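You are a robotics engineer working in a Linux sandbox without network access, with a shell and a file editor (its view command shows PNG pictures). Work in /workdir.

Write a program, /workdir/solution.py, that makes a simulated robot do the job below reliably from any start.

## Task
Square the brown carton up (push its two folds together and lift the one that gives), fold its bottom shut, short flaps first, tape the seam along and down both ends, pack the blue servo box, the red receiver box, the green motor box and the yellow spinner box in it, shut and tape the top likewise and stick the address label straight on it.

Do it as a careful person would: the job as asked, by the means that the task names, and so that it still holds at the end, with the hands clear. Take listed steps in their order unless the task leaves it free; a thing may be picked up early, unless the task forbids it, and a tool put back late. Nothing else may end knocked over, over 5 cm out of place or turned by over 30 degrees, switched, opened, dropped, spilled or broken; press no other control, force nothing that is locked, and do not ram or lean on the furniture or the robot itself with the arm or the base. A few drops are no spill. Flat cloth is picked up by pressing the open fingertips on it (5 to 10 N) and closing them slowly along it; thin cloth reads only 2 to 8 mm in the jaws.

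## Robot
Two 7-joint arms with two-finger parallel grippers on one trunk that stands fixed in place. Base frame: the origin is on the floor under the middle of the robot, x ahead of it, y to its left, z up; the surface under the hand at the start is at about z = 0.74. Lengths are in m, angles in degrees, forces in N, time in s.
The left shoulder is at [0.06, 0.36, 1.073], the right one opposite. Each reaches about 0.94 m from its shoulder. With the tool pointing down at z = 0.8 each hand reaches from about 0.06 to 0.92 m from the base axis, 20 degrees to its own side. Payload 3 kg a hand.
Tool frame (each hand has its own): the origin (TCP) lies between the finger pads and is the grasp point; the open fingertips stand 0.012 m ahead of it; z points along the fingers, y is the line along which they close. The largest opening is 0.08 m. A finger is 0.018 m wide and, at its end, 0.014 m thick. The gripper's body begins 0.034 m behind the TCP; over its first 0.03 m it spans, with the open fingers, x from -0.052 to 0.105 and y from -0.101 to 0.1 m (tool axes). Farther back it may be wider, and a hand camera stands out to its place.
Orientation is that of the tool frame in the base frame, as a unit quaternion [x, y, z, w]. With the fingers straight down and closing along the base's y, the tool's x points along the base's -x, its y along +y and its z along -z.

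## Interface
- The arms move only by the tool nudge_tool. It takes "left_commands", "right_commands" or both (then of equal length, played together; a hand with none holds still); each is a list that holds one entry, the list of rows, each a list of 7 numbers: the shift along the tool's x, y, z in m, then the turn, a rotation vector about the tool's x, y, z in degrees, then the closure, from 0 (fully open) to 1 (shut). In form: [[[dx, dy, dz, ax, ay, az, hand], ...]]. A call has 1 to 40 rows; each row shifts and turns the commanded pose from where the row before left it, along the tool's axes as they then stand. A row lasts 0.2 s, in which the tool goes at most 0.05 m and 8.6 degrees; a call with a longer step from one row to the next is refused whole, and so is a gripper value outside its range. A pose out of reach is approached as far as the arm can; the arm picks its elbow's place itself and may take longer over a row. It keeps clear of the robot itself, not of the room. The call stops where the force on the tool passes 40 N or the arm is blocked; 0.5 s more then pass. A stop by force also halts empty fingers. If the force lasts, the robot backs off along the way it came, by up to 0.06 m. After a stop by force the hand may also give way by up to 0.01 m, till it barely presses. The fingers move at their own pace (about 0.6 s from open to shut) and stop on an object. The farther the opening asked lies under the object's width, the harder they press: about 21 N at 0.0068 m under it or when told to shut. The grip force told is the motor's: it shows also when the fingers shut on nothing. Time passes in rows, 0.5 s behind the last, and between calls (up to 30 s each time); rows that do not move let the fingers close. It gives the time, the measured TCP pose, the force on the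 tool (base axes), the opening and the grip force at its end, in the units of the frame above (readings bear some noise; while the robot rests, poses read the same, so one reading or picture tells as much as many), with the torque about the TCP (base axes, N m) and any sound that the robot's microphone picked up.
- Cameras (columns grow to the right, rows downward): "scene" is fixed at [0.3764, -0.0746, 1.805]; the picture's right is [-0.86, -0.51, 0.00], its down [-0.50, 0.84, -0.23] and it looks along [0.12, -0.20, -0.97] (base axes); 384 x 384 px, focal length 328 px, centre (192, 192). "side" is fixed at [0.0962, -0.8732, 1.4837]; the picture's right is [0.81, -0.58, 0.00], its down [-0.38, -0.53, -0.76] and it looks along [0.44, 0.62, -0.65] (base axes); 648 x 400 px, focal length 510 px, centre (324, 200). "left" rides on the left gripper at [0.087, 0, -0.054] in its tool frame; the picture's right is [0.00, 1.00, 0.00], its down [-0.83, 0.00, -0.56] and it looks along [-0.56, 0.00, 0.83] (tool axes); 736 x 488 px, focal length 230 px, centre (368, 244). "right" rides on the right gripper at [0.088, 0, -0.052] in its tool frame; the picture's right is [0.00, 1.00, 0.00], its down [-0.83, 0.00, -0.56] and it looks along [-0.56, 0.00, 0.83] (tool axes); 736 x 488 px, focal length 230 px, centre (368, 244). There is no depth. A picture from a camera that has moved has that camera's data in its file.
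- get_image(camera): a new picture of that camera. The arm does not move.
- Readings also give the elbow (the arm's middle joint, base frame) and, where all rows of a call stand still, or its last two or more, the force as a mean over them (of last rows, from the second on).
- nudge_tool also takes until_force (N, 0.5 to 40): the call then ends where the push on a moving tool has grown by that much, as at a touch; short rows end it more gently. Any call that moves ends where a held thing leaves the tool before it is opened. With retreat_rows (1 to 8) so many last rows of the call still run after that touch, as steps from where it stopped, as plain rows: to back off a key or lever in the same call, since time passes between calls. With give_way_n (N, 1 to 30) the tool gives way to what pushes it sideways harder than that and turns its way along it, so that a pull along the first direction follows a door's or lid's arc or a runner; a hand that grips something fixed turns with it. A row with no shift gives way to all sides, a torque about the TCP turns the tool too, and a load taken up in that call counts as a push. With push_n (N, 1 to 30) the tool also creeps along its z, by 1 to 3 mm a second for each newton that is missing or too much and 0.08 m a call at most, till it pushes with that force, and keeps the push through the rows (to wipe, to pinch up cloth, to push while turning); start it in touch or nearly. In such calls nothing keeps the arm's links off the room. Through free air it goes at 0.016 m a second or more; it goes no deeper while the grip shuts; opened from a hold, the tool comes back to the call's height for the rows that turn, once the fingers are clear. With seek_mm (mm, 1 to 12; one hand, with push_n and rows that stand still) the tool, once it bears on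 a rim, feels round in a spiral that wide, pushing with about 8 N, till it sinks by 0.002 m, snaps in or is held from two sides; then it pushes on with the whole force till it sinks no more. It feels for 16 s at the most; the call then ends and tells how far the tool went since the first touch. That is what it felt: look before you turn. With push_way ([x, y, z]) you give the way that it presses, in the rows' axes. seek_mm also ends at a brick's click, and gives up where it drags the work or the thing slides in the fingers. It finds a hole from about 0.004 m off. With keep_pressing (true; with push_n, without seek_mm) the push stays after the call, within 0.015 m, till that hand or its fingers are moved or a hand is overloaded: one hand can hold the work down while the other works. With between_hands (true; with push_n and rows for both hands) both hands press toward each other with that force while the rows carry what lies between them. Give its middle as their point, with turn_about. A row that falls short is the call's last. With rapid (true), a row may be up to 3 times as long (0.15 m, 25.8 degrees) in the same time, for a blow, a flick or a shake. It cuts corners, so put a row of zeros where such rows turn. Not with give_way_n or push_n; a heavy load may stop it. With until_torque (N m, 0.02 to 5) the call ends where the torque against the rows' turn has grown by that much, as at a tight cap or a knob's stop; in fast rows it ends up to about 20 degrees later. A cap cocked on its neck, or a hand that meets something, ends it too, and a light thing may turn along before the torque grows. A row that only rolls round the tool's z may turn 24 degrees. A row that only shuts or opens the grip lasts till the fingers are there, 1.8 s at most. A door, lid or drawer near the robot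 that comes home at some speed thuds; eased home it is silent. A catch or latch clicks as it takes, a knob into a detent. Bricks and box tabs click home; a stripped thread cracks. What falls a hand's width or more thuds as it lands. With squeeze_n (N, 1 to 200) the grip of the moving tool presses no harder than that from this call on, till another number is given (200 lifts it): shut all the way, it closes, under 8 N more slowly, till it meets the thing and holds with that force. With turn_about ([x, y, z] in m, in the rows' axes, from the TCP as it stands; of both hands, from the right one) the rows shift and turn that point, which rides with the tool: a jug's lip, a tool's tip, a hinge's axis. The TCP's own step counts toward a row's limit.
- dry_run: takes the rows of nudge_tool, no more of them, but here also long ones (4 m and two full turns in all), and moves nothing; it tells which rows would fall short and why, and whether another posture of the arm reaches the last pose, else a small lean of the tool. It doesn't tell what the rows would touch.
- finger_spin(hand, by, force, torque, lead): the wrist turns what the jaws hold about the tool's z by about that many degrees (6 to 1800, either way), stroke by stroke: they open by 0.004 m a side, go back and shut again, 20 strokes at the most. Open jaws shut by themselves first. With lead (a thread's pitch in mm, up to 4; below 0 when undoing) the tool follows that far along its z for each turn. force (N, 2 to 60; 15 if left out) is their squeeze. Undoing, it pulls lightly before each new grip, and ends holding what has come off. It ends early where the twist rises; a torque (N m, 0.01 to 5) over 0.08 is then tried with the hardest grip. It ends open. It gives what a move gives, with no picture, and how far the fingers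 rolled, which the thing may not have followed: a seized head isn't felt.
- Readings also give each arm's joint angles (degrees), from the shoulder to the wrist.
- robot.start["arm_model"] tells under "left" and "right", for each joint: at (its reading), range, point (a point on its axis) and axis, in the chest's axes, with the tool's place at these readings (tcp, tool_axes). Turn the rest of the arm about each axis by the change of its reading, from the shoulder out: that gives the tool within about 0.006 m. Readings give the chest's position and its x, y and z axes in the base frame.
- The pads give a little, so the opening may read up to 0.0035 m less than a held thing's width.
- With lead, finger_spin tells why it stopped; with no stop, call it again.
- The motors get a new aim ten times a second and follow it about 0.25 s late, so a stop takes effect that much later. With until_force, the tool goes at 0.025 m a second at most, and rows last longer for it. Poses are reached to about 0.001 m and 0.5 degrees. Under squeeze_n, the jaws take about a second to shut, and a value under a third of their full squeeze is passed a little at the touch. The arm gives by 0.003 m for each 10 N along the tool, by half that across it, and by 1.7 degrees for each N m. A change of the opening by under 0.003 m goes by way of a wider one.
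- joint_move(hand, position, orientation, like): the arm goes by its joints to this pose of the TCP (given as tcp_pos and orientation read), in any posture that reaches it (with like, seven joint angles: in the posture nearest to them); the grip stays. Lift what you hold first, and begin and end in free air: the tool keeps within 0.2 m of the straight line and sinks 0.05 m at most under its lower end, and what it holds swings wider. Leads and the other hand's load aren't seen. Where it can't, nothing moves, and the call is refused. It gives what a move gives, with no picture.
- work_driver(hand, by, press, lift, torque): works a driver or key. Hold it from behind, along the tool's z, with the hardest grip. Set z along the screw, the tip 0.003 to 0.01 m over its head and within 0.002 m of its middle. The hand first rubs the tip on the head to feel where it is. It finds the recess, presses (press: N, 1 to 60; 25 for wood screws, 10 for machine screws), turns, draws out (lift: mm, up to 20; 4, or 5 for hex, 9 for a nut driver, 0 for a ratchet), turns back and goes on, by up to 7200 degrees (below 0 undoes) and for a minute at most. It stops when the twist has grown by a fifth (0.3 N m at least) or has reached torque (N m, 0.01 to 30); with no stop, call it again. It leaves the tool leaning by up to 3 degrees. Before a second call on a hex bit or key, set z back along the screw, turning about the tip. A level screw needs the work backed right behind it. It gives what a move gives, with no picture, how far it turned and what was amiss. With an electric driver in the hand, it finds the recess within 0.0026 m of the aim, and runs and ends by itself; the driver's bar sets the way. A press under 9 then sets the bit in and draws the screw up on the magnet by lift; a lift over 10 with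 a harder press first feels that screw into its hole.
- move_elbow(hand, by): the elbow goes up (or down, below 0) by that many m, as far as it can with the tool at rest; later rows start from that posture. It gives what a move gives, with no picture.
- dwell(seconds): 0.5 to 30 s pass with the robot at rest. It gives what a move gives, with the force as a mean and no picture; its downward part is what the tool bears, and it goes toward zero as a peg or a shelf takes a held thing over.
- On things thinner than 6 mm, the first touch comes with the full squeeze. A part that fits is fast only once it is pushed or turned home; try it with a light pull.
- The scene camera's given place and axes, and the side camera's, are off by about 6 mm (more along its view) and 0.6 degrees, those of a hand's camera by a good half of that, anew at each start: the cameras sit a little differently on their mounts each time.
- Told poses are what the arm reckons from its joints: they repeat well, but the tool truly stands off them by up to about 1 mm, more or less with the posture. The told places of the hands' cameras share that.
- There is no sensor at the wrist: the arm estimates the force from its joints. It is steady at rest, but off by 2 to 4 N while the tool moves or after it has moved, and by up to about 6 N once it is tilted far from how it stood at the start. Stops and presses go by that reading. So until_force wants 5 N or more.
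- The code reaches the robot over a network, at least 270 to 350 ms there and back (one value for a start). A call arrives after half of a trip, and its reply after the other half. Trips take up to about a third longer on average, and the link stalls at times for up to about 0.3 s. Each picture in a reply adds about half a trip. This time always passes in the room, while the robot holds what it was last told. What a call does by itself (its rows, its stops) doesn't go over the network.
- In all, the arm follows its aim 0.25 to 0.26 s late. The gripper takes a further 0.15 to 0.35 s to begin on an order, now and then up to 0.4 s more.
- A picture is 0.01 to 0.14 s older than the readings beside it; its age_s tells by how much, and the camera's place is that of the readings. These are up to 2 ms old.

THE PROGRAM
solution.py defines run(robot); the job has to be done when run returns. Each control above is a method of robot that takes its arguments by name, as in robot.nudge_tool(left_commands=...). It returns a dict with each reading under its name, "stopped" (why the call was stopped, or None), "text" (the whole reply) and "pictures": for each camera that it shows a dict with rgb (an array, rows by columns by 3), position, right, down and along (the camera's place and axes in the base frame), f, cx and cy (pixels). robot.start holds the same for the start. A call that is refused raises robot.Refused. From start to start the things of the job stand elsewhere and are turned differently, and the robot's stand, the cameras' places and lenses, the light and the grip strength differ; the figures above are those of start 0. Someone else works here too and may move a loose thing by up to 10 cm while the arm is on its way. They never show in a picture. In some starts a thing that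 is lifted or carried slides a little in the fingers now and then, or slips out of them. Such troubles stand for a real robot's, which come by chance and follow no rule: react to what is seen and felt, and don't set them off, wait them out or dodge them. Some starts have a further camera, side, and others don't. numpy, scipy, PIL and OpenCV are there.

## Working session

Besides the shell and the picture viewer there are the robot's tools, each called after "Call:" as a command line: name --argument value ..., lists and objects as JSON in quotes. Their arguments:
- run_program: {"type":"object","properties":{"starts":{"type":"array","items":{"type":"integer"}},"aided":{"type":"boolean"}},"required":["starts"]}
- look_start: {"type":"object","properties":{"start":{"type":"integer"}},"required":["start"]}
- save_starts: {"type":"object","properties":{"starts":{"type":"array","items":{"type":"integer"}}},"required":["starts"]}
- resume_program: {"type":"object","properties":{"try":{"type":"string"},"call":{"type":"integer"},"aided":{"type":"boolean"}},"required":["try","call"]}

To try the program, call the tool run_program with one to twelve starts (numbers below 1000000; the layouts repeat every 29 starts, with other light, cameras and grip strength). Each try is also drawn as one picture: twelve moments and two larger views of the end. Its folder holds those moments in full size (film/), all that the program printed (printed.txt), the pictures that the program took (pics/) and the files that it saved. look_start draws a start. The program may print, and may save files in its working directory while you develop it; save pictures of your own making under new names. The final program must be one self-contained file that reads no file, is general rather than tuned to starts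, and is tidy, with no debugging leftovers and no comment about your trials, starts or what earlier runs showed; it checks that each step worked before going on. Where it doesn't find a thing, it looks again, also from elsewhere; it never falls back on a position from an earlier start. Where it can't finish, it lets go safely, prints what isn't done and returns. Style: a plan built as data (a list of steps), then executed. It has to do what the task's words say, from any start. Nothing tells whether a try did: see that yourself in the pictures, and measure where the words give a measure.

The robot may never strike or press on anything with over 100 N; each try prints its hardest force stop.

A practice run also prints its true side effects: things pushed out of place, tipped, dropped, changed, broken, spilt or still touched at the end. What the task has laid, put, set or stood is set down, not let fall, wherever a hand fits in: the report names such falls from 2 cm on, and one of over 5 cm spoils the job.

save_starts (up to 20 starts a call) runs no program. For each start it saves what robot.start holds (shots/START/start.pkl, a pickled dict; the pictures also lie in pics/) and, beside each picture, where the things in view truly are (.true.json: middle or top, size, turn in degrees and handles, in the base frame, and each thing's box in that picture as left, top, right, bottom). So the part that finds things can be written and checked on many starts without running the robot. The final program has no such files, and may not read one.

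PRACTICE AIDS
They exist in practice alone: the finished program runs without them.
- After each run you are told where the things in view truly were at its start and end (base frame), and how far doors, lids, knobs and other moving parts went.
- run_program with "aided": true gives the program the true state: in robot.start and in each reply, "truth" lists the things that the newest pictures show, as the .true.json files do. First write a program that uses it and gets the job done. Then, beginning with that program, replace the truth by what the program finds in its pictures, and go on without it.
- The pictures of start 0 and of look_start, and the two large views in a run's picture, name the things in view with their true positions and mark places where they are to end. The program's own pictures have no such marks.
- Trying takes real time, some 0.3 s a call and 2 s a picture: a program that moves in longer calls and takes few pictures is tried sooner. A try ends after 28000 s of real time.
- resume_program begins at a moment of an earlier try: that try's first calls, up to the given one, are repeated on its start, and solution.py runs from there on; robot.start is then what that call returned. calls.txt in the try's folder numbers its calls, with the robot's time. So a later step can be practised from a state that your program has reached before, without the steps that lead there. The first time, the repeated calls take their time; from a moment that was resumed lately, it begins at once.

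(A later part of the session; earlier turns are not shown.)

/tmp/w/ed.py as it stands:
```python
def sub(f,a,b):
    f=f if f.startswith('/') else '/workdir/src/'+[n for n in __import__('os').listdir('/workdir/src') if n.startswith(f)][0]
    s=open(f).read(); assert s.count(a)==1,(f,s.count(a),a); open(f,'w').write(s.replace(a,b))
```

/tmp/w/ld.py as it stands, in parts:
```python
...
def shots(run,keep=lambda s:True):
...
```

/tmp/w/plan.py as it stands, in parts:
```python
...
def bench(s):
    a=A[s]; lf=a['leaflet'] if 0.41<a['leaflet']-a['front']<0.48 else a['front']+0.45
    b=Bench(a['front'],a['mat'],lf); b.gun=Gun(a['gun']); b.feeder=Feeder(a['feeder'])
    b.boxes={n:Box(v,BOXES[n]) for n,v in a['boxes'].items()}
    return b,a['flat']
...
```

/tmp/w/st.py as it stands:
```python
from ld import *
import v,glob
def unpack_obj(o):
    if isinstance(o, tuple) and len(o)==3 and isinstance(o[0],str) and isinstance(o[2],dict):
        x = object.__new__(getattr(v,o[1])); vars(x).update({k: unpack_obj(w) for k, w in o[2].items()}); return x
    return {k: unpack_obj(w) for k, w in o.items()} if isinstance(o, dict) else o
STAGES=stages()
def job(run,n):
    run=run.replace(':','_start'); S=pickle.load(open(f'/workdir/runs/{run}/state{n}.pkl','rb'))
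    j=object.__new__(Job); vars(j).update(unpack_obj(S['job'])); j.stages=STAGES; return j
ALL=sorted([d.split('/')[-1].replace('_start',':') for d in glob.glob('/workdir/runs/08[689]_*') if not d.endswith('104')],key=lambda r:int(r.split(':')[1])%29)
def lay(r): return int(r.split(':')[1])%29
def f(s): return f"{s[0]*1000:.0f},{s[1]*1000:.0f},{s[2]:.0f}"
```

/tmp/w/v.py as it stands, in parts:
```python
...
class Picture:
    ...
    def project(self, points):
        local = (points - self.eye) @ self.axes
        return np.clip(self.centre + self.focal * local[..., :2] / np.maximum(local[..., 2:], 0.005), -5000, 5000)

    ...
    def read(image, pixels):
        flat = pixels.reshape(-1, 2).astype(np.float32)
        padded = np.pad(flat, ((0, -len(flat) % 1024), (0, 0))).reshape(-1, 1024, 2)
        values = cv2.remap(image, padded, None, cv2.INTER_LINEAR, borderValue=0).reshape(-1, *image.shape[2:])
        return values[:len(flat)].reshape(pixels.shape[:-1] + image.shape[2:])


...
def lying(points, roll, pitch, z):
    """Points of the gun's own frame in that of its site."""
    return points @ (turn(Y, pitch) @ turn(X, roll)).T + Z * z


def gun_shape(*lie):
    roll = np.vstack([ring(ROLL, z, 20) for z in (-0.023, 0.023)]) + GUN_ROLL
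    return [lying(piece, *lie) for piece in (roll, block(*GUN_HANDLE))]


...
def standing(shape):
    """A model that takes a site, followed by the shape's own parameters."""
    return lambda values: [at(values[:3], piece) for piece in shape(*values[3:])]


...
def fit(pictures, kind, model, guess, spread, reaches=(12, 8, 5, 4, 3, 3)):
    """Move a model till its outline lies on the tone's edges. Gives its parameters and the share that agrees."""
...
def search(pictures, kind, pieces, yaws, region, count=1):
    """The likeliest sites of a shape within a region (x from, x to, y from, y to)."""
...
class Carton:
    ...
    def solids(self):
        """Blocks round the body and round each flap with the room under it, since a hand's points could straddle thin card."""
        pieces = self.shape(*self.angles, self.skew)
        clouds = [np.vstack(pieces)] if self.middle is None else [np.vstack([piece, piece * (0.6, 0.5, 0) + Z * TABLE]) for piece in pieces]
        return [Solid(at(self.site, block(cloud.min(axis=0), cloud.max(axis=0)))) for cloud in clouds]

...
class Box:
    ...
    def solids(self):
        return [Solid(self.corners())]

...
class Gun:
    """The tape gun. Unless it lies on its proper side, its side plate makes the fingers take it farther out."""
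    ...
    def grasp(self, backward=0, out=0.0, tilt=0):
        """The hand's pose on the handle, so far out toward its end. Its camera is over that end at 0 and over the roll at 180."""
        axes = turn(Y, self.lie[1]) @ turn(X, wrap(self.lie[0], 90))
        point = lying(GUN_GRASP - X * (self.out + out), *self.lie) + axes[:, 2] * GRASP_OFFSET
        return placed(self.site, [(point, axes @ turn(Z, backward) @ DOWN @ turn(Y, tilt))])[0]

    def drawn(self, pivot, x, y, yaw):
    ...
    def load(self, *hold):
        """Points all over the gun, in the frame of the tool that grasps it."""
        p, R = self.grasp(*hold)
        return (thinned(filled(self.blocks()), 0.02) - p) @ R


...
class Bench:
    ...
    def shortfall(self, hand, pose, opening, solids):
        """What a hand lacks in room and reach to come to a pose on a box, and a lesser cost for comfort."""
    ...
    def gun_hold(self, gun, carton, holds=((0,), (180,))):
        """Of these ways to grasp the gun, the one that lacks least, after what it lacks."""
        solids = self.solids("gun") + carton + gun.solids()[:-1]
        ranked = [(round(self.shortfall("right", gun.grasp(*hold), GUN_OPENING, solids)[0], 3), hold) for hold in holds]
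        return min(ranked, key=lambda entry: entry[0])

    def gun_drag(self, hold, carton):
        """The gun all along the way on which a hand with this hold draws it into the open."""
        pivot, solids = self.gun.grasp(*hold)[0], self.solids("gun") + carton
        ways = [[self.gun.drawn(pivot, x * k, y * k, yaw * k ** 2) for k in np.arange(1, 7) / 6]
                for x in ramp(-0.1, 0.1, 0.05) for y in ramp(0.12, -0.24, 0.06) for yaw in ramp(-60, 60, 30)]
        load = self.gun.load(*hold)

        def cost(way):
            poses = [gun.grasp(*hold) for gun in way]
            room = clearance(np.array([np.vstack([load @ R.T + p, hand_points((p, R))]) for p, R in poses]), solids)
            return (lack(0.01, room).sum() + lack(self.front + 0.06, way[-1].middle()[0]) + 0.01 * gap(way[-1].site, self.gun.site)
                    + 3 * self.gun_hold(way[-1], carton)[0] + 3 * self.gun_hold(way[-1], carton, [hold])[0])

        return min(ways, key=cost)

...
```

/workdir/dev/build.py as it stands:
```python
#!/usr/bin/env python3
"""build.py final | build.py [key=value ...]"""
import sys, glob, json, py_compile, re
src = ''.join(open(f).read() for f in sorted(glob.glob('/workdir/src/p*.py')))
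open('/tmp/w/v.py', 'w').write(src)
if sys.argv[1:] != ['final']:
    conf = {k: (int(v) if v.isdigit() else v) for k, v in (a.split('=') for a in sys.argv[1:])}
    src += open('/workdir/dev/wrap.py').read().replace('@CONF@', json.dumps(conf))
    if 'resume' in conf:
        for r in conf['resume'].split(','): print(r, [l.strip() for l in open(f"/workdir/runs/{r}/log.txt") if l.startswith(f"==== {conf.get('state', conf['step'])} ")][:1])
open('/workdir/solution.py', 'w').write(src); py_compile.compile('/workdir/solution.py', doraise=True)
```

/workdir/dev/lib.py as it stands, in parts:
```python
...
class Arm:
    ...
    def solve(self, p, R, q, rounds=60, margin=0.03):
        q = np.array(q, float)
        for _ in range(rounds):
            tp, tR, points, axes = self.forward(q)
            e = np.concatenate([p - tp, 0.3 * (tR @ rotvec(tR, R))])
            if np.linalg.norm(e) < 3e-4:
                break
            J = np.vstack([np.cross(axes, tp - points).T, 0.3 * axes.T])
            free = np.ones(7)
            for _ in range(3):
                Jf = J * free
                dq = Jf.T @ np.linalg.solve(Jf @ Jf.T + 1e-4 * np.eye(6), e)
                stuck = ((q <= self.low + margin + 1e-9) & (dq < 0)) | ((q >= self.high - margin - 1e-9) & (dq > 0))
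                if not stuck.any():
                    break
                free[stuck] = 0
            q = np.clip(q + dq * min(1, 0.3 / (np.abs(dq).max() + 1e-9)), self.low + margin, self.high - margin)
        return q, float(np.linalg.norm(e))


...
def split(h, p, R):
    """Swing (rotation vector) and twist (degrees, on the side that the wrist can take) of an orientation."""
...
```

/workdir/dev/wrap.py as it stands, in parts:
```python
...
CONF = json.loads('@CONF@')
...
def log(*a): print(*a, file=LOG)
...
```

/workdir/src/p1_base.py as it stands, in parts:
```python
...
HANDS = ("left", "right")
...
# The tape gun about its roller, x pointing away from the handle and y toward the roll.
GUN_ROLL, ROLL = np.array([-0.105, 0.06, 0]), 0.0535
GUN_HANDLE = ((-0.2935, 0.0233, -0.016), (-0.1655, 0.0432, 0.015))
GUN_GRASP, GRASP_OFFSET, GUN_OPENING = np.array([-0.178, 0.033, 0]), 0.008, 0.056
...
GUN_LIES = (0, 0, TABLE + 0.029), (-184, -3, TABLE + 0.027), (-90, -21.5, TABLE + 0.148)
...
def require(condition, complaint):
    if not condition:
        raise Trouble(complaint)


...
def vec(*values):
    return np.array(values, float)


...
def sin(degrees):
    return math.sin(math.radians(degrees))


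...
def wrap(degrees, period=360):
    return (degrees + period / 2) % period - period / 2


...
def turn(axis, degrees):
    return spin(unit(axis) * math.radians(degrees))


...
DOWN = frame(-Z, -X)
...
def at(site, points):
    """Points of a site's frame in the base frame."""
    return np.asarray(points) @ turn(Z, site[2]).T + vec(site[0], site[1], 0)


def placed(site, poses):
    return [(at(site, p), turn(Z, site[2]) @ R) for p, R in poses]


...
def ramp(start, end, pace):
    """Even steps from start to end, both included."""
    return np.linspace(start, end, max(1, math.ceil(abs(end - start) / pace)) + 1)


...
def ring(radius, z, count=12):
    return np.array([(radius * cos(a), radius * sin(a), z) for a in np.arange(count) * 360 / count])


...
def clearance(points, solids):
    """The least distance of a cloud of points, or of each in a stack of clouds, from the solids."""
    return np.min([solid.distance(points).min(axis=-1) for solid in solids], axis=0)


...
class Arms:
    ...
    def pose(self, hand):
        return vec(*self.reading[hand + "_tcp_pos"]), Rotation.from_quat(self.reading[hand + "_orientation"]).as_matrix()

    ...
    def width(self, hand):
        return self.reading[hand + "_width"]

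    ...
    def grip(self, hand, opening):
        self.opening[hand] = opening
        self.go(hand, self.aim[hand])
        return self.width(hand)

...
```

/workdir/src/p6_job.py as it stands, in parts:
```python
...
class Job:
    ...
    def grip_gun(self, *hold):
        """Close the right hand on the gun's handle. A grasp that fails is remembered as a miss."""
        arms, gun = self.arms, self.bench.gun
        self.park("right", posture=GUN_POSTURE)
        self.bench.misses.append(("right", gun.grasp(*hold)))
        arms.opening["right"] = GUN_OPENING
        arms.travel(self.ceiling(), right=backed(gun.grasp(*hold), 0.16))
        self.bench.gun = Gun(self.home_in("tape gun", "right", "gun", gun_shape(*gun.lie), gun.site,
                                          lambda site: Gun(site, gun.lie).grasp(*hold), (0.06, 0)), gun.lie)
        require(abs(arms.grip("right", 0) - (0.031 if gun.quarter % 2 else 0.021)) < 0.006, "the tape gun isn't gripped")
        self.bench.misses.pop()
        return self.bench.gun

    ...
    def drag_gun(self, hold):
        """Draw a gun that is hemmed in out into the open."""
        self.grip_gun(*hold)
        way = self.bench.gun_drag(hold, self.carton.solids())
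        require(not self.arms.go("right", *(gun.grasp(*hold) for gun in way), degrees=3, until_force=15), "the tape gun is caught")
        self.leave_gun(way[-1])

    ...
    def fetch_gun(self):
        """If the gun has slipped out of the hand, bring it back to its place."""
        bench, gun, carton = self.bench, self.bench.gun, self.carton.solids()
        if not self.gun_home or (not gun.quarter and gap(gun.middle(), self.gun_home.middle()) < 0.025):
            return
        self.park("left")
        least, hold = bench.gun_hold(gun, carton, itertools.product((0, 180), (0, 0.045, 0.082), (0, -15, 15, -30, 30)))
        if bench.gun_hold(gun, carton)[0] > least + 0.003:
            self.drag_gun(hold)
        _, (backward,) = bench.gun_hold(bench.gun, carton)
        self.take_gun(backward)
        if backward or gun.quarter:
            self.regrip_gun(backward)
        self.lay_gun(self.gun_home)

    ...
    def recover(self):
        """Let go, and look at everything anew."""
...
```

View /tmp/w/o.png

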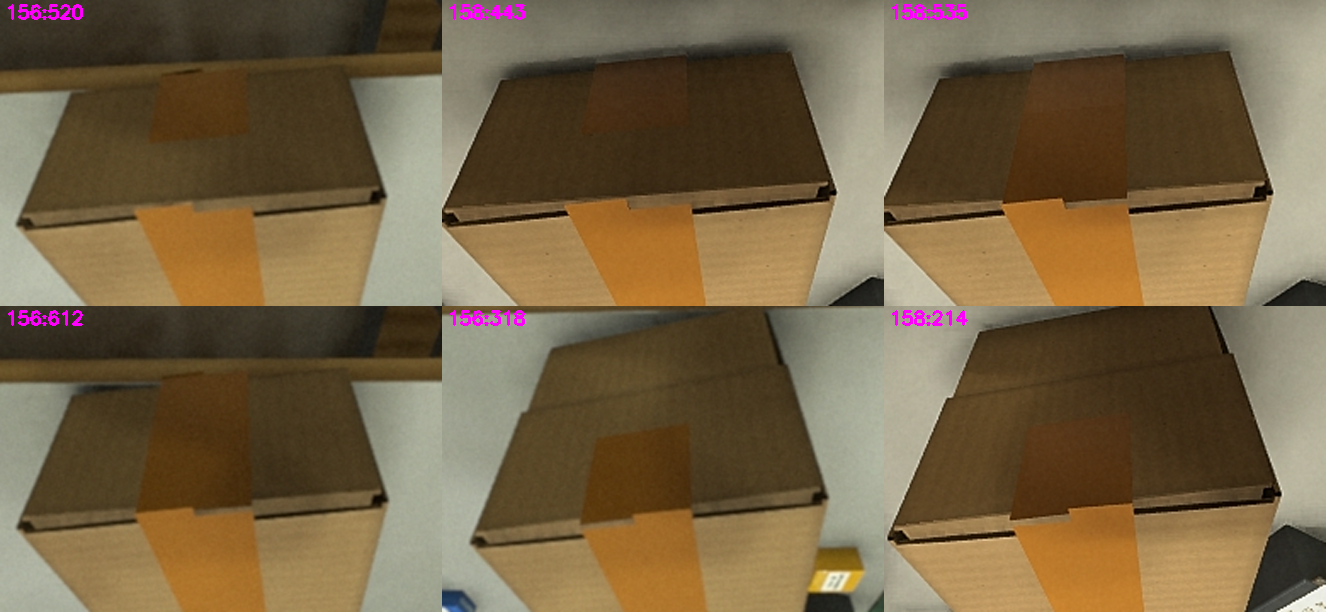

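```bash
cd /tmp/w; cat > cor.py <<'E'
import re,sys,glob,numpy as np
for r in sys.argv[1:]:
  for d in sorted(glob.glob(f'/workdir/runs/{r}_start*')):
    L=open(d+'/log.txt').read().split('\n'); C=None; G=None; rows=[]; inpass=False
    for l in L:
        m=re.search(r'C\[([-\d]+),([-\d]+),([-\d]+) y([-\d]+)',l)
        if m: C=[int(x) for x in m.groups()]
        m=re.search(r'gun\[([-\d]+),([-\d]+),([-\d]+) y([-\d]+) t([-\d]+)',l)
        if m: G=[int(x) for x in m.groups()]
        m=re.search(r'nudge tape:(\d+) t\d+ \|R ([-\d]+),([-\d]+),([-\d]+) F([-\d]+),([-\d]+),([-\d]+)',l)
        if m: rows.append((int(m[1]),*[int(x) for x in m.groups()[1:]],l.count('rip,')+l.count('rip>'),G,C))
        m=re.search(r'SEE (\d+),([-\d]+) y([-\d.]+).* err ([-\d.]+),([-\d.]+)',l)
        if m: S=(int(m[1])-float(m[4]),int(m[2])-float(m[5]),float(m[3]))
        if 'TAPE' in l and rows:
            k=max(x[0] for x in rows); R=[x for x in rows if x[0]==k]; rows=[]
            if len(R)<8: continue
            top=845 if R[0][3]<1070 else 918.5
            print(d[-7:],'top' if top<900 else 'bot',l.strip()[5:],'|',' | '.join(f"{x[8][0]-S[0]:.0f},{x[8][2]-top:.0f} F{x[4]-R[-2][4]},{x[6]-R[-2][6]} {'r'*x[7]}" for x in R[2:6]), 't',R[4][8][4], 'dy',round(R[4][8][1]-S[1]-(R[4][8][0]-S[0])*np.tan(np.radians(S[2]))))
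E
python3 cor.py 095 091 089 088| sort -k2,2 -s | grep top
```

```text
tart150 top [0.98 1.   1.  ] | -133,157 F-1,2 rr | -193,129 F0,-2  | -234,90 F-7,-1 r | -233,79 F-6,-1  t 90 dy 5
tart156 top [1. 0. 1.] | -131,159 F-2,9 rr | -194,129 F-4,3  | -233,90 F-8,3  | -233,79 F-6,3  t 91 dy 17
tart156 top [1. 1. 1.] | -134,159 F-2,8 rr | -196,128 F-2,1 r | -234,89 F-6,1  | -234,77 F-6,2 r t 90 dy 12
tart158 top [1. 0. 1.] | -131,158 F2,3 rr | -194,131 F2,2  | -235,91 F-2,3  | -234,78 F-2,4  t 92 dy 10
tart158 top [1. 1. 1.] | -134,157 F-5,6 rr | -194,127 F-4,0  | -234,89 F-8,2 r | -233,77 F-8,1 r t 90 dy 10
tart159 top [1. 1. 1.] | -133,157 F-1,3 rr | -193,129 F-2,0  | -233,90 F-6,1 r | -232,78 F-6,0 r t 90 dy 4
tart170 top [1. 1. 1.] | -134,157 F-1,1 rr | -194,127 F-2,0  | -233,89 F-5,-1 r | -233,78 F-6,0  t 90 dy 5
tart171 top [1. 1. 1.] | -133,158 F0,0 rr | -194,129 F-4,2 r | -234,90 F-5,-1  | -233,79 F-5,1  t 90 dy 10
tart173 top [1. 1. 1.] | -134,157 F1,1 rr | -196,130 F0,2  | -236,91 F-4,2 r | -236,79 F-4,3  t 90 dy 8
tart130 top [1. 1. 1.] | -135,157 F-2,0 rr | -196,127 F-3,0  | -236,89 F-6,0 r | -234,77 F-8,2 r t 90 dy 7
tart131 top [1. 1. 1.] | -134,158 F-1,-1 rr | -193,129 F-2,2  | -234,90 F-8,0 r | -234,78 F-4,1  t 90 dy 6
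tart132 top [1. 1. 1.] | -133,159 F1,9 rr | -194,127 F-4,0 r | -235,88 F-8,1  | -234,77 F-5,1 r t 90 dy 10
tart137 top [1. 1. 1.] | -133,157 F1,3 rr | -192,129 F-1,3  | -234,89 F-7,2 r | -234,77 F-5,3  t 90 dy 4
tart138 top [1. 1. 1.] | -132,158 F-2,1 rr | -192,130 F-1,2  | -234,91 F-6,1 r | -232,77 F-7,1 r t 90 dy 3
tart139 top [1. 1. 1.] | -135,157 F-3,-2 rr | -196,127 F-2,-3  | -236,89 F-6,-3  | -234,76 F-6,-1 r t 90 dy 2
tart142 top [1. 1. 1.] | -134,158 F-2,2 rr | -194,129 F-3,0  | -235,89 F-6,0 r | -234,77 F-6,3 r t 89 dy 4
tart143 top [1. 1. 1.] | -134,157 F-1,1 rr | -194,129 F0,1  | -235,90 F-5,0 r | -233,78 F-5,0 r t 90 dy 4
tart100 top [1. 1. 1.] | -135,156 F-3,3 rr | -193,129 F-3,0 r | -235,89 F-6,0  | -235,77 F-5,1 r t 90 dy 5
tart103 top [1. 1. 1.] | -135,157 F-3,1 rr | -195,129 F0,0  | -236,89 F-7,-1 r | -235,77 F-6,0 r t 90 dy 4
tart105 top [1. 1. 1.] | -135,157 F-2,-2 rr | -193,129 F-1,0  | -235,89 F-8,-2 r | -235,77 F-5,0  t 89 dy 2
tart107 top [1. 1. 1.] | -135,155 F-3,0 rr | -194,126 F-3,1  | -235,87 F-5,0 r | -232,73 F-3,1 r t 90 dy 2
tart110 top [1. 1. 1.] | -135,157 F0,0 rr | -195,127 F0,1  | -236,89 F-2,0 r | -234,76 F-4,1 r t 90 dy 6
tart111 top [1. 1. 1.] | -134,157 F-2,3 rr | -193,129 F-3,0  | -234,89 F-7,1 r | -234,78 F-5,0 r t 90 dy 1
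tart115 top [1. 1. 1.] | -133,158 F0,-1 rr | -194,129 F1,1  | -235,90 F-3,0  | -234,78 F-5,-1 r t 90 dy 2
tart104 top [1. 1. 1.] | -134,156 F0,0 rr | -194,128 F0,1  | -236,89 F-7,0 r | -236,77 F-2,0  t 90 dy 0
start87 top [1. 1. 1.] | -135,158 F-1,1 rr | -196,128 F0,3  | -236,90 F-4,2 r | -236,77 F-3,-2  t 90 dy 3
start88 top [1. 1. 1.] | -134,158 F-1,5 rr | -194,128 F-1,0 r | -234,89 F-5,-1  | -234,78 F-6,1  t 90 dy 2
start89 top [1. 1. 1.] | -135,157 F0,0 rr | -194,129 F0,0  | -237,89 F-5,0 r | -236,77 F-5,1 r t 90 dy 4
start92 top [1. 1. 1.] | -134,157 F-2,0 rr | -193,129 F-1,0  | -234,90 F-5,0 r | -234,78 F-6,1  t 90 dy 5
start93 top [1. 1. 1.] | -135,157 F0,0 rr | -196,128 F0,0  | -236,90 F-4,2 r | -235,77 F-5,1 r t 90 dy 4
start94 top [1. 1. 1.] | -137,157 F-1,0 rr | -197,130 F0,0  | -237,91 F-5,1 r | -236,78 F-6,0  t 90 dy 1
start96 top [1. 1. 1.] | -134,159 F-2,7 rr | -194,129 F-4,2  | -234,90 F-6,3 r | -234,78 F-6,3  t 91 dy 6
start97 top [1. 1. 1.] | -135,159 F-4,8 rr | -195,129 F-5,1  | -235,90 F-5,-1 r | -234,78 F-5,0  t 90 dy 10
start98 top [1. 1. 1.] | -134,157 F2,0 rr | -192,129 F1,0  | -234,90 F-5,3 r | -234,77 F-3,1 r t 90 dy -1
```

```bash
cd /tmp/w; python3 /workdir/dev/build.py attempts=7 resume=095_start167 step=17; cat > knob.py <<'E'
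from st import *
P=shots('095:161',lambda s:s['n'] in (209,244,174,157,160))
print([t for t in P[0].meta['truth'] if 'gun' in t['name']])
ims=[]
for p in P:
    if p.meta['n'] not in (209,): continue
    site,s=fit([p],'gun',standing(lambda:gun_shape(*GUN_LIES[0])),vec(.745,-.147,-168),(0.006,0.006,5)); print(site,s)
    im=cv2.resize(p.rgb.astype(np.uint8),None,fx=2,fy=2,interpolation=cv2.INTER_CUBIC)
    for r,z,c in ((0.0535,0.023,(0,255,0)),(0.038,0.023,(0,255,255)),(0.011,0.029,(255,255,255)),(0.011,0.025,(0,0,255))):
        for u,w in p.project(at(site,ring(r,0.769+z,40)+GUN_ROLL)): cv2.circle(im,(int(2*u+.5),int(2*w+.5)),1,c,-1)
    ims.append(im[:620,:1000])
cv2.imwrite('o.png',np.vstack(ims)[...,::-1])
E
python3 knob.py
```

```text
095_start167 ['==== 17 pack the yellow spinner box after call 262 cpu 31']
[]
[   0.746   -0.146 -168.484] 0.38461538461538464
```

View /tmp/w/o.png

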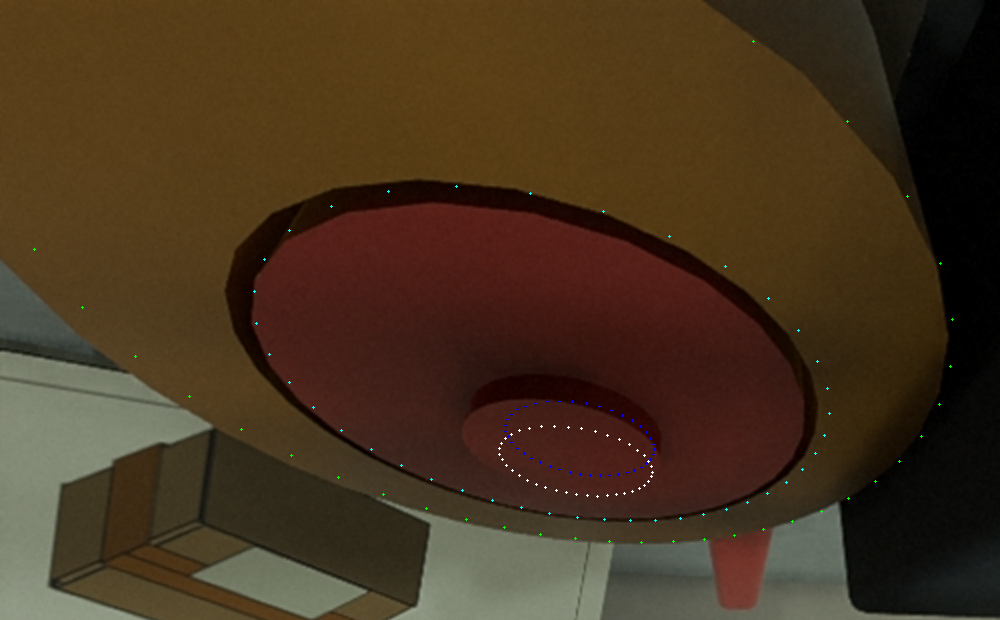

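```bash
cd /tmp/w; python3 - <<'E'
from ed import sub
sub('p1', '''GUN_ROLL, ROLL = np.array([-0.105, 0.06, 0]), 0.0535
''', '''GUN_ROLL, ROLL, HUB = np.array([-0.105, 0.06, 0]), 0.0535, 0.0235
''')
sub('p4', '''        """The hand's pose on the handle, so far out toward its end. Its camera is over that end at 0 and over the roll at 180."""
        axes = turn(Y, self.lie[1]) @ turn(X, wrap(self.lie[0], 90))
        point = lying(GUN_GRASP - X * (self.out + out), *self.lie) + axes[:, 2] * GRASP_OFFSET
        return placed(self.site, [(point, axes @ turn(Z, backward) @ DOWN @ turn(Y, tilt))])[0]
''', '''        """The hand's pose on the handle, so far out toward its end, or with out None on the low knob of the roll's hub.

        Its camera is over the handle's end at 0 and on the other side at 180."""
        axes = turn(Y, self.lie[1]) @ turn(X, wrap(self.lie[0], 90))
        R = axes @ turn(Z, backward) @ DOWN @ turn(Y, tilt)
        if out is None:
            point = lying(GUN_ROLL + Z * (HUB + 0.009 * abs(sin(tilt))), *self.lie) - 0.012 * R[:, 2]
        else:
            point = lying(GUN_GRASP - X * (self.out + out), *self.lie) + axes[:, 2] * GRASP_OFFSET
        return placed(self.site, [(point, R)])[0]

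    def holds(self):
        """All the ways to grasp it for drawing it along, the surest first."""
        on_knob = [] if self.quarter else itertools.product(range(0, 360, 45), [None], (0, -8, 8, -16, 16))
        return [*itertools.product((0, 180), (0, 0.045, 0.082), (0, -15, 15, -30, 30)), *on_knob]
''')
sub('p4', '''        solids = self.solids("gun") + carton + gun.solids()[:-1]
        ranked = [(round(self.shortfall("right", gun.grasp(*hold), GUN_OPENING, solids)[0], 3), hold) for hold in holds]
''', '''        solids, head = self.solids("gun") + carton, gun.solids()[:-1]
        ranked = [(round(self.shortfall("right", gun.grasp(*hold), GUN_OPENING, solids + head * (None not in hold))[0], 3), hold)
                  for hold in holds]
''')
sub('p4', '''for x in ramp(-0.1, 0.1, 0.05) for y''', '''for x in ramp(-0.2, 0.1, 0.05) for y''')
sub('p6', '''        require(abs(arms.grip("right", 0) - (0.031 if gun.quarter % 2 else 0.021)) < 0.006, "the tape gun isn't gripped")
''', '''        width = 0.027 if None in hold else 0.031 if gun.quarter % 2 else 0.021
        require(abs(arms.grip("right", 0) - width) < 0.006, "the tape gun isn't gripped")
''')
sub('p6', '''        least, hold = bench.gun_hold(gun, carton, itertools.product((0, 180), (0, 0.045, 0.082), (0, -15, 15, -30, 30)))
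        if bench.gun_hold(gun, carton)[0] > least + 0.003:
            self.drag_gun(hold)
''', '''        for _ in range(3):
            least, hold = bench.gun_hold(bench.gun, carton, gun.holds())
            if bench.gun_hold(bench.gun, carton)[0] > least + 0.003:
                self.drag_gun(hold)
''')
E
python3 /workdir/dev/build.py attempts=7 >/dev/null; cat > t161.py <<'E'
from st import *
j=job('095:161',9); b=j.bench; b.misses=[]
j.carton.angles[:]=89,89,53,53; carton=j.carton.solids()
b.gun=Gun((.745,-.147,-168))
for k in range(4):
    t=time.time(); least,hold=b.gun_hold(b.gun,carton,b.gun.holds()); print(f(b.gun.site),least,hold,b.gun_hold(b.gun,carton))
    if b.gun_hold(b.gun,carton)[0]>least+0.003:
        way=b.gun_drag(hold,carton); load=b.gun.load(*hold); solids=b.solids('gun')+carton
        print([round(1000*clearance(load@R.T+p,solids)) for p,R in [g.grasp(*hold) for g in [b.gun]+way]],time.time()-t); b.gun=way[-1]
    else: break
E
python3 t161.py; grep -n "==== 9" /workdir/runs/095_start161/log.txt; sed -n 1,60p /workdir/dev/build.py; grep -n "state" /workdir/dev/wrap.py
```

```text
745,-147,-168 0.0 (135, None, -16) (np.float64(0.139), (0,))
[-12, -8, -3, -5, 1, -1, 25] 2.6612298488616943
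699,-442,-108 0.0 (180, 0.045, 15) (np.float64(0.007), (180,))
[25, 26, 36, 33, 28, 27, 19] 2.8479950428009033
546,-434,-168 0.0 (180, 0, 0) (np.float64(0.0), (180,))
120:==== 9 tape the bottom after call 117 cpu 29
146:==== 99 find the things again after call 141 cpu 32
166:==== 9 tape the bottom after call 168 cpu 49
176:==== 99 find the things again after call 175 cpu 50
194:==== 9 tape the bottom after call 201 cpu 68
206:==== 99 find the things again after call 210 cpu 68
224:==== 9 tape the bottom after call 236 cpu 85
236:==== 99 find the things again after call 245 cpu 85
254:==== 9 tape the bottom after call 271 cpu 105
266:==== 99 find the things again after call 280 cpu 105
284:==== 9 tape the bottom after call 306 cpu 121
296:==== 99 find the things again after call 315 cpu 122
314:==== 9 tape the bottom after call 341 cpu 139
326:==== 99 let go after call 350 cpu 140
#!/usr/bin/env python3
"""build.py final | build.py [key=value ...]"""
import sys, glob, json, py_compile, re
src = ''.join(open(f).read() for f in sorted(glob.glob('/workdir/src/p*.py')))
open('/tmp/w/v.py', 'w').write(src)
if sys.argv[1:] != ['final']:
    conf = {k: (int(v) if v.isdigit() else v) for k, v in (a.split('=') for a in sys.argv[1:])}
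    src += open('/workdir/dev/wrap.py').read().replace('@CONF@', json.dumps(conf))
    if 'resume' in conf:
        for r in conf['resume'].split(','): print(r, [l.strip() for l in open(f"/workdir/runs/{r}/log.txt") if l.startswith(f"==== {conf.get('state', conf['step'])} ")][:1])
open('/workdir/solution.py', 'w').write(src); py_compile.compile('/workdir/solution.py', doraise=True)
91:def dump_state(job):
95:def load_state(job, S):
142:        states = [pickle.load(open(f"/workdir/runs/{r}/state{CONF.get('state', first)}.pkl", 'rb')) for r in CONF['resume'].split(',')]
143:        load_state(job, min(states, key=lambda S: sum(np.linalg.norm(S['aim'][h][0] - job.arms.pose(h)[0]) for h in HANDS)))
147:        if index < 99 and not os.path.exists(f'state{index}.pkl'): pickle.dump(dump_state(job), open(f'state{index}.pkl', 'wb'))
158:        pickle.dump(dump_state(job), open(f'state{first + len(PLAN)}.pkl', 'wb'))
```

```bash
cd /tmp/w; sed -n 86,165p /workdir/dev/wrap.py
```

```text
def unpack_obj(o):
    if isinstance(o, tuple) and len(o) == 3 and isinstance(o[0], str) and o[0] == '@':
        x = object.__new__(globals()[o[1]]); vars(x).update({k: unpack_obj(v) for k, v in o[2].items()}); return x
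    return {k: unpack_obj(v) for k, v in o.items()} if isinstance(o, dict) else o

def dump_state(job):
    return dict(n=job.arms.robot.n, opening=job.arms.opening, aim=job.arms.aim, mounts=job.eyes.mounts, casts=job.eyes.casts,
                job=pack_obj({k: v for k, v in vars(job).items() if k not in ('arms', 'eyes', 'stages', 'put_down', 'crease_heights')}))

def load_state(job, S):
    job.arms.robot.n = S['n']; job.arms.opening, job.arms.aim = S['opening'], S['aim']
    job.eyes.mounts, job.eyes.casts = S['mounts'], S['casts']
    if 'job' in S:
        vars(job).update(unpack_obj(S['job'])); vars(job.bench).setdefault('misses', []); g = job.bench.gun; job.bench.gun = g if hasattr(g, 'lie') else Gun(g.site); return
    job.carton = Carton(**S['carton']); b = S['bench']
    job.bench = Bench(b['front'], b['mat'], b['leaflet']); job.bench.gun = Gun(b['gun']); job.bench.feeder = Feeder(b['feeder'])
    job.bench.boxes = {k: Box(**v) for k, v in b['boxes'].items()}; job.sites = S['rest']['sites']
    job.packed = {k: Box((0, 0, 0), BOXES[k]) for k in S['rest']['packed']}

_see, _stock, _seek, _fit, _cover, _attempt = Job.see_carton, Job.take_stock, Carton.seek, fit, tape_cover, attempt
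def fit(*a, **k):
    v, q = _fit(*a, **k); f = sys._getframe(1)
    if isinstance(f.f_locals.get('self'), Job) or sys._getframe(2).f_code.co_name in ('confirm_carton', 'take_label', 'press_label'):
        log(f"   FIT {a[1]} {mm(v[:2])} {v[2]:.1f} q{q:.2f} d {mm(v[:2]-a[3][:2])} {v[2]-a[3][2]:.1f}")
    return v, q
_slide = Eyes.slide_of
def slide_of(self, *a, **k):
    v, q = _slide(self, *a, **k); log(f"   SLIDE {a[1]} {mm(v[:2],1000,1)} {v[2]:.1f} q{q:.2f}"); return v, q
Eyes.slide_of = slide_of
def seek(self, *a, **k):
    c, q = _seek(self, *a, **k); seek.q = q; return c, q
def tape_cover(*a):
    r = _cover(*a); log('   TAPE', np.round(r, 2)); return r
def see(job):
    spy, belief = job.arms.robot, pickle.loads(pickle.dumps(vars(job.carton)))
    try: return _see(job)
    finally:
        c = job.carton; t = true_carton(spy.truth, c)
        spy.shots[-1]['belief'] = belief; spy.shots[-1]['true'] = t and dict(vars(t))
        s = f"   SEE {mm(c.site[:2])} y{c.site[2]:.1f} a{mm(c.angles,1)} sk{c.skew:.0f} q{getattr(seek, 'q', 0):.2f}"
        if t:
            e = c.site - t.site; s += f" err {mm(e[:2],1000,1)} y{e[2]:.1f} true {mm(t.angles,1)}" + (' BAD' if np.abs(e * (1, 1, 0.0015)).max() > 0.0035 else '')
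        log(s)
def stock(job):
    _stock(job); b = job.bench; f = lambda v: f"{mm(v[:2])},{v[2]:.0f}"
    log(f"   STOCK front {b.front:.3f} mat {b.mat:.3f} leaflet {b.leaflet:.3f} carton {f(job.carton.site)} gun {f(b.gun.site)} {np.round(b.gun.lie,3)} feeder {f(b.feeder.site)}",
        *(f"{k}{'*' * (k in job.packed)} {f(v.site)} h{v.size[2]*1000:.0f} z{v.base*1000:.0f}" for k, v in {**b.boxes, **job.packed}.items()))
Job.see_carton, Job.take_stock, Carton.seek = see, stock, seek
PLAN[0] = PLAN[0]._replace(action=stock)
ATTEMPTS = CONF.get('attempts', ATTEMPTS)
_run, _Job = run, Job

def run(robot):
    global attempt, Job, PLAN
    spy = Spy(robot); job = _Job(spy); first = CONF.get('step', 0); names = [s.name for s in PLAN]
    if CONF.get('resume'):
        states = [pickle.load(open(f"/workdir/runs/{r}/state{CONF.get('state', first)}.pkl", 'rb')) for r in CONF['resume'].split(',')]
        load_state(job, min(states, key=lambda S: sum(np.linalg.norm(S['aim'][h][0] - job.arms.pose(h)[0]) for h in HANDS)))
    PLAN = [s._replace(back=min(s.back, i)) for i, s in enumerate(PLAN[first:CONF.get('last', 99) + 1])]
    def attempt(robot, name, action, *arguments):
        index = names.index(name) if name in names else 99
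        if index < 99 and not os.path.exists(f'state{index}.pkl'): pickle.dump(dump_state(job), open(f'state{index}.pkl', 'wb'))
        log(f"==== {index} {name} after call {spy.n} cpu {time.process_time():.0f}"); spy.peak = 0
        def logged(*a):
            try: action(*a)
            except Exception as e: log('   TROUBLE', repr(e)[:150]); raise
        ok = _attempt(robot, name, logged, *arguments)
        log(f"   peak {spy.peak:.0f}", {k: np.round(v, 3).tolist() for k, v in job.sites.items()} if index == 1 else '')
        return ok
    _Job.__new__ = lambda *a: job; _Job.__init__ = lambda *a: None
    try: _run(spy)
    finally:
        pickle.dump(dump_state(job), open(f'state{first + len(PLAN)}.pkl', 'wb'))
        BIN.close()
        pickle.dump(dict(shots=spy.shots, mounts=job.eyes.mounts, casts=job.eyes.casts), open('shots.pkl', 'wb'))
```

```bash
cd /tmp/w; python3 - <<'E'
s=open('/workdir/dev/wrap.py').read()
s=s.replace("""    PLAN = [s._replace(back""","""    if CONF.get('recover'):
        job.gun_home = job.bench.gun if CONF['recover'] == 'gun' else None; job.sought = CONF.get('sought')
        job.arms.aim = {h: job.arms.pose(h) for h in HANDS}; job.arms.opening = {h: job.arms.width(h) for h in HANDS}
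        job.carton.angles[2:] = CONF.get('flaps', job.carton.angles[2]); job.recover()
    PLAN = [s._replace(back""")
open('/workdir/dev/wrap.py','w').write(s)
E
python3 /workdir/dev/build.py attempts=5 resume=095_start161 step=10 state=9 last=10 recover=gun
```

```text
095_start161 ['==== 9 tape the bottom after call 117 cpu 29']
```

Call:
resume_program --try "095_start161" --call 149 --aided true

```text
start 161: the program ran to its end; ended at 971 s after 207 calls; force stops 1, the hardest at 40 N; side effects: none; picture: runs/096_start161/film.png
truly, at the start (base frame, m): blue servo box middle [0.594, -0.107, 0.754], turned -112.0 degrees; brown carton inside top [0.623, -0.277, 0.818], turned -92.0 degrees; red receiver box middle [0.701, -0.016, 0.752], turned -179.0 degrees; green motor box middle [0.604, 0.002, 0.76], turned -54.0 degrees; yellow spinner box middle [0.504, -0.127, 0.758], turned 19.0 degrees; address label middle [0.8, -0.074, 0.815], turned -87.0 degrees; brown carton back bottom flap middle [0.574, -0.426, 0.751], turned to 0.0 degrees (shut 90.0, open 0.0); brown carton front bottom flap middle [0.579, -0.276, 0.742], turned to 0.0 degrees (shut 90.0, open 0.0); brown carton left bottom flap middle [0.584, -0.246, 0.748], turned to 0.0 degrees (shut 90.0, open 0.0); brown carton right bottom flap middle [0.577, -0.456, 0.744], turned to -0.0 degrees (shut 90.0, open 0.0); brown carton back wall middle [0.663, -0.428, 0.751], turned to 178.0 degrees (shut 90.0, open 0.0); brown carton left wall middle [0.669, -0.248, 0.748], turned to 2.0 degrees (shut 90.0, open 0.0); brown carton back top flap middle [0.752, -0.431, 0.751], turned to 0.0 degrees (shut 90.0, open 0.0); brown carton left top flap middle [0.754, -0.251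, 0.748], turned to 0.0 degrees (shut 90.0, open 0.0); brown carton front top flap middle [0.757, -0.281, 0.742], turned to 0.0 degrees (shut 90.0, open 0.0); red terry cloth middle [0.727, 0.304, 0.76], its own corners [[0.717, 0.329, 0.743], [0.831, 0.328, 0.743], [0.84, 0.3, 0.743], [0.644, 0.37, 0.743]], 26% lying open
truly, at the end (base frame, m): brown carton middle [0.541, -0.258, 0.866], turned 177.0 degrees; blue servo box middle [0.498, -0.045, 0.754], turned 180.0 degrees; brown carton inside top [0.537, -0.334, 0.911], turned 177.0 degrees; red receiver box middle [0.701, -0.016, 0.752], turned -179.0 degrees; green motor box middle [0.604, 0.002, 0.76], turned -54.0 degrees; yellow spinner box middle [0.557, -0.713, 0.758], turned 0.0 degrees; address label middle [0.8, -0.073, 0.815], turned -87.0 degrees; brown carton back bottom flap middle [0.538, -0.381, 0.94], turned to 52.9 degrees (shut 90.0, open 0.0); brown carton back wall middle [0.537, -0.411, 0.866], turned to 88.8 degrees (shut 90.0, open 0.0); brown carton right bottom flap middle [0.47, -0.33, 0.914], turned to 88.8 degrees (shut 90.0, open 0.0); brown carton left bottom flap middle [0.607, -0.339, 0.914], turned to 88.2 degrees (shut 90.0, open 0.0); brown carton right wall middle [0.432, -0.329, 0.866], turned to 91.2 degrees (shut 90.0, open 0.0); brown carton front bottom flap middle [0.539, -0.288, 0.94], turned to 53.3 degrees (shut 90.0, open 0.0); brown carton back top flap middle [0.537, -0.411, 0.778], turned to 0.8 degrees (shut 90.0, open 0.0); yellow polishing cloth middle [0.483, 0.151, 0.763], its own corners [[0.562, 0.175, 0.743], [0.542, 0.101, 0.75], [0.501, 0.096, 0.741], [0.457, 0.234, 0.742]], 22% lying open; brown carton left wall middle [0.645, -0.34, 0.866], turned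 to 91.2 degrees (shut 90.0, open 0.0)
truly, parts that move: brown carton back bottom flap turns from 90 (shut) to 0 (open) degrees: 0 at the start, 0 to 90.3 on the way, 52.9 at the end; brown carton front bottom flap turns from 90 (shut) to 0 (open) degrees: 0 at the start, 0 to 90.3 on the way, 53.3 at the end; brown carton left bottom flap turns from 90 (shut) to 0 (open) degrees: 0 at the start, 0 to 149.5 on the way, 88.2 at the end; brown carton right bottom flap turns from 90 (shut) to 0 (open) degrees: -0 at the start, -0 to 150.7 on the way, 88.8 at the end; brown carton back wall turns from 90 (shut) to 0 (open) degrees: 178 at the start, 45 to 178 on the way, 88.8 at the end; brown carton left wall turns from 90 (shut) to 0 (open) degrees: 2 at the start, 2 to 135 on the way, 91.2 at the end; brown carton back top flap turns from 90 (shut) to 0 (open) degrees: 0 at the start, 0 to 1.3 on the way, 0.8 at the end; brown carton left top flap turns from 90 (shut) to 0 (open) degrees: 0 at the start, 0 to 0.9 on the way, 0.9 at the end
While trying to have the tape gun back in its place: the tape gun is caught
While trying to have the tape gun back in its place: stopped in row 1 (right hand): the force on the tool passed its limit at 40 N (the readings are from after the stop); the commanded pose is now the measured one
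While trying to have the tape gun back in its place: the tape gun isn't gripped
While trying to have the tape gun back in its place: the hand met something at the tape gun
While trying to have the tape gun back in its place: the tape gun isn't where it was
Not done: have the tape gun back in its place
```

```bash
cd /tmp/w; sed -E 's/ q[-0-9,]{15,}//g; s/ \(the readings.*measured one//' /workdir/runs/096_start161/log.txt | grep -v "take_stock\|draw_off\|look_over\|see_carton\|let_go\|peak" | cut -c1-210
```

```text
   SEE 549,-313 y4.5 a85,87,53,55 sk1 q0.66 err -0.4,1.0 y0.5 true 89,89,53,53
   STOCK front 0.452 mat 0.068 leaflet 0.892 carton 549,-313,4 gun 745,-147,-168 [0.    0.    0.769] feeder 800,-73,3 blue 498,-45,-0 h28 z740 red 701,-16,2 h24 z740 green 604,2,126 h40 z740 yellow 453,105,211 
==== 10 have the tape gun back in its place after call 143 cpu 18
[144] nudge fetch_gun:1950 t478 |L 350,350,1100 F-1,-2,2 w80.1
[145] joint fetch_gun:1950 t480 |L 350,350,1100 F-1,-1,1 w80.1 |R 450,-620,1100 F0,1,1 w79.9
[146] nudge grip_gun:1881 t483 |R 450,-620,1100 F1,1,1 w79.9
[147] joint grip_gun:1881 t485 |L 350,350,1100 F-1,-1,1 w80.1 |R 450,-620,1100 F-1,0,2 w79.9
[148] nudge grip_gun:1884 t493 |R 813,-193,960 F-3,2,-0 w55.9 ## lab[826,-72,777 y-87 t0] gun[893,-168,769 y-168 t0] 
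   FIT gun 744,-148 -167.8 q0.85 d -1,-1 -0.0
[150] nudge home_in:1540 t495 |R 840,-189,865 F-3,1,0 w55.9
   FIT gun 743,-150 -167.1 q0.64 d -1,-2 0.7
[152] nudge home_in:1540 t499 |R 856,-186,808 F-0,-1,5 w56.1
[153] nudge grip_gun:1888 t501 |R 856,-186,808 F-2,0,6 w27.1 ## gun[893,-167,769 y-168 t0] 
[154] nudge drag_gun:1907 t509 |R 816,-285,808 F-2,-1,3 w27.3 STOP stopped in row 9 (right hand): the force on the tool changed by as much as was asked; the commanded pose now lies on the row's line, as far alo
   TROUBLE Trouble('the tape gun is caught')
==== 99 find the things again after call 154 cpu 21
   SEE 538,-336 y-3.1 a84,84,53,57 sk1 q0.75 err -0.7,-1.6 y-0.1 true 89,88,53,53
   STOCK front 0.452 mat 0.068 leaflet 0.892 carton 538,-336,-3 gun 907,-361,-12 [0.    0.    0.769] feeder 800,-73,3 blue 498,-45,180 h28 z740 red 701,-15,0 h24 z740 green 604,2,126 h40 z740 yellow 558,-715,9 
==== 10 have the tape gun back in its place after call 181 cpu 37
[182] nudge fetch_gun:1950 t587 |L 350,350,1100 F-1,-2,1 w80.1
[183] joint fetch_gun:1950 t588 |L 350,350,1100 F-1,-2,1 w80.1 |R 488,-696,1022 F-1,0,1 w80.1
[184] nudge grip_gun:1881 t591 |R 450,-620,1100 F-3,-1,-2 w80.1
[185] joint grip_gun:1881 t593 |L 350,350,1100 F-2,-2,1 w80.1 |R 450,-620,1100 F-2,-1,1 w80.1
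[186] nudge grip_gun:1884 t599 |R 817,-279,964 F-2,-0,-1 w56.1
   FIT gun 910,-363 -12.0 q0.34 d 3,-2 0.5
[188] nudge home_in:1540 t601 |R 818,-282,864 F-2,-0,-0 w56.1
   FIT gun 910,-363 -12.1 q0.47 d 0,-0 -0.1
[190] nudge home_in:1540 t605 |R 820,-282,806 F-4,-0,4 w55.9
[191] nudge grip_gun:1888 t607 |R 820,-283,806 F-4,1,0 w27.3 STOP stopped in row 1 (right hand): the force on the tool passed its limit at 40 N ## gun[849,-258,769 y-154 t0] 
   TROUBLE Trouble('stopped in row 1 (right hand): the force on the tool passed its limit at 40 N (the readings are from after the stop); the commanded pose is n
==== 99 find the things again after call 191 cpu 37
   SEE 538,-335 y-3.8 a85,85,55,55 sk1 q0.76 err -1.1,-1.0 y-0.8 true 89,88,53,53
   STOCK front 0.452 mat 0.068 leaflet 0.892 carton 538,-335,-4 gun 909,-362,-12 [0.    0.    0.769] feeder 800,-73,3 blue 498,-45,0 h28 z740 red 701,-16,0 h24 z740 green 604,2,126 h40 z740 yellow 559,-714,0 h3
==== 10 have the tape gun back in its place after call 218 cpu 54
[219] nudge fetch_gun:1950 t684 |L 350,351,1100 F0,-1,0 w80.1
[220] joint fetch_gun:1950 t685 |L 350,350,1100 F1,-1,1 w80.1 |R 495,-692,1020 F-2,0,0 w79.6
[221] nudge grip_gun:1881 t688 |R 450,-620,1100 F-1,-0,2 w79.6
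[222] joint grip_gun:1881 t690 |L 350,350,1100 F0,-0,2 w80.1 |R 450,-620,1100 F1,-0,3 w79.6
[223] nudge grip_gun:1884 t696 |R 819,-281,966 F-2,-0,2 w55.7
   FIT gun 912,-365 -12.2 q0.33 d 3,-3 -0.0
[225] nudge home_in:1540 t699 |R 822,-285,864 F-1,1,2 w55.7
   FIT gun 912,-364 -11.7 q0.39 d 0,1 0.5
[227] nudge home_in:1540 t703 |R 822,-285,806 F-4,-2,7 w55.7
[228] nudge grip_gun:1888 t705 |R 822,-284,806 F-3,-2,6 w27.3 ## gun[851,-259,769 y-154 t0] 
[229] nudge drag_gun:1907 t715 |R 709,-169,806 F-0,-9,6 w27.3 ## add[800,-73,815 y-87 t0] gun[748,-165,769 y172 t0] 
[230] nudge leave_gun:1899 t717 |R 709,-169,806 F-2,-1,1 w56.1 ## gun[747,-165,769 y171 t0] 
[231] nudge leave_gun:1901 t720 |R 708,-164,954 F-1,-1,-1 w56.3
[232] nudge grip_gun:1881 t726 |R 451,-622,1100 F-2,0,1 w56.3
[233] joint grip_gun:1881 t727 |L 350,350,1100 F-1,0,1 w80.1 |R 450,-620,1100 F-2,-1,1 w56.3
[234] nudge grip_gun:1884 t732 |R 636,-136,937 F-3,0,2 w56.3
   FIT gun 748,-284 -41.9 q0.29 d 2,-6 -0.2
[236] nudge home_in:1540 t735 |R 638,-141,836 F-2,1,0 w56.3
   FIT gun 746,-285 -42.8 q0.26 d -2,-1 -0.9
[238] nudge home_in:1540 t739 |R 638,-140,777 F-2,1,3 w56.3
[239] nudge grip_gun:1888 t741 |R 638,-144,777 F-2,-4,3 w8.6 ## gun[746,-166,769 y175 t0] 
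   TROUBLE Trouble("the tape gun isn't gripped")
==== 99 find the things again after call 239 cpu 57
   SEE 538,-335 y-3.9 a85,85,53,55 sk1 q0.74 err -1.1,-0.9 y-0.9 true 89,88,53,53
   STOCK front 0.452 mat 0.068 leaflet 0.892 carton 538,-335,-4 gun 640,-270,-157 [-184.      -3.       0.767] feeder 800,-73,3 blue 498,-45,0 h28 z740 red 701,-15,2 h24 z740 green 604,2,126 h40 z740 yellow 453
==== 10 have the tape gun back in its place after call 270 cpu 78
[271] nudge fetch_gun:1950 t829 |L 349,350,1100 F0,-1,0 w80.1
[272] joint fetch_gun:1950 t830 |L 350,350,1100 F-0,-0,1 w80.1 |R 450,-620,1099 F-2,1,-1 w80.1
[273] nudge grip_gun:1881 t834 |R 450,-620,1099 F-2,2,-1 w80.1
[274] joint grip_gun:1881 t835 |L 350,350,1100 F-1,-1,1 w80.1 |R 450,-620,1100 F-1,1,0 w80.1
[275] nudge grip_gun:1884 t841 |R 788,-182,923 F-2,-1,2 w56.1
   FIT gun 640,-270 -156.4 q0.37 d -1,-0 0.1
[277] nudge home_in:1540 t844 |R 804,-168,826 F-3,-1,2 w55.9
   FIT gun 641,-268 -157.3 q0.27 d 2,2 -0.9
[279] nudge home_in:1540 t846 |R 803,-168,826 F-6,-1,2 w56.1 STOP stopped in row 1 (right hand): the force on the tool changed by as much as was asked; the commanded pose now lies on the row's line, as far alon
   TROUBLE Trouble('the hand met something at the tape gun')
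==== 99 find the things again after call 279 cpu 78
   SEE 538,-336 y-4.1 a85,85,55,55 sk1 q0.70 err -1.0,-1.1 y-1.1 true 89,88,53,53
   STOCK front 0.452 mat 0.068 leaflet 0.892 carton 538,-336,-4 gun 641,-270,-156 [-184.      -3.       0.767] feeder 800,-73,3 blue 498,-45,-0 h28 z740 red 701,-16,2 h24 z740 green 604,2,126 h40 z740 yellow 55
==== 10 have the tape gun back in its place after call 309 cpu 97
[310] nudge fetch_gun:1950 t933 |L 351,350,1100 F-1,-1,0 w80.1
[311] joint fetch_gun:1950 t934 |L 350,350,1100 F0,-0,1 w80.1 |R 495,-691,1021 F-2,-1,0 w80.1
[312] nudge grip_gun:1881 t938 |R 450,-620,1100 F-2,1,0 w80.1
[313] joint grip_gun:1881 t940 |L 350,350,1100 F0,1,-0 w80.1 |R 450,-620,1100 F-3,-0,1 w80.1
[314] nudge grip_gun:1884 t948 |R 752,-198,910 F-2,0,-2 w56.1
   FIT gun 638,-273 -154.6 q0.38 d -3,-3 1.9
[316] nudge home_in:1540 t950 |R 784,-172,821 F-4,-3,3 w55.7
   FIT gun 640,-271 -154.8 q0.16 d 2,2 -0.2
   TROUBLE Trouble("the tape gun isn't where it was")
==== 99 let go after call 317 cpu 98
```

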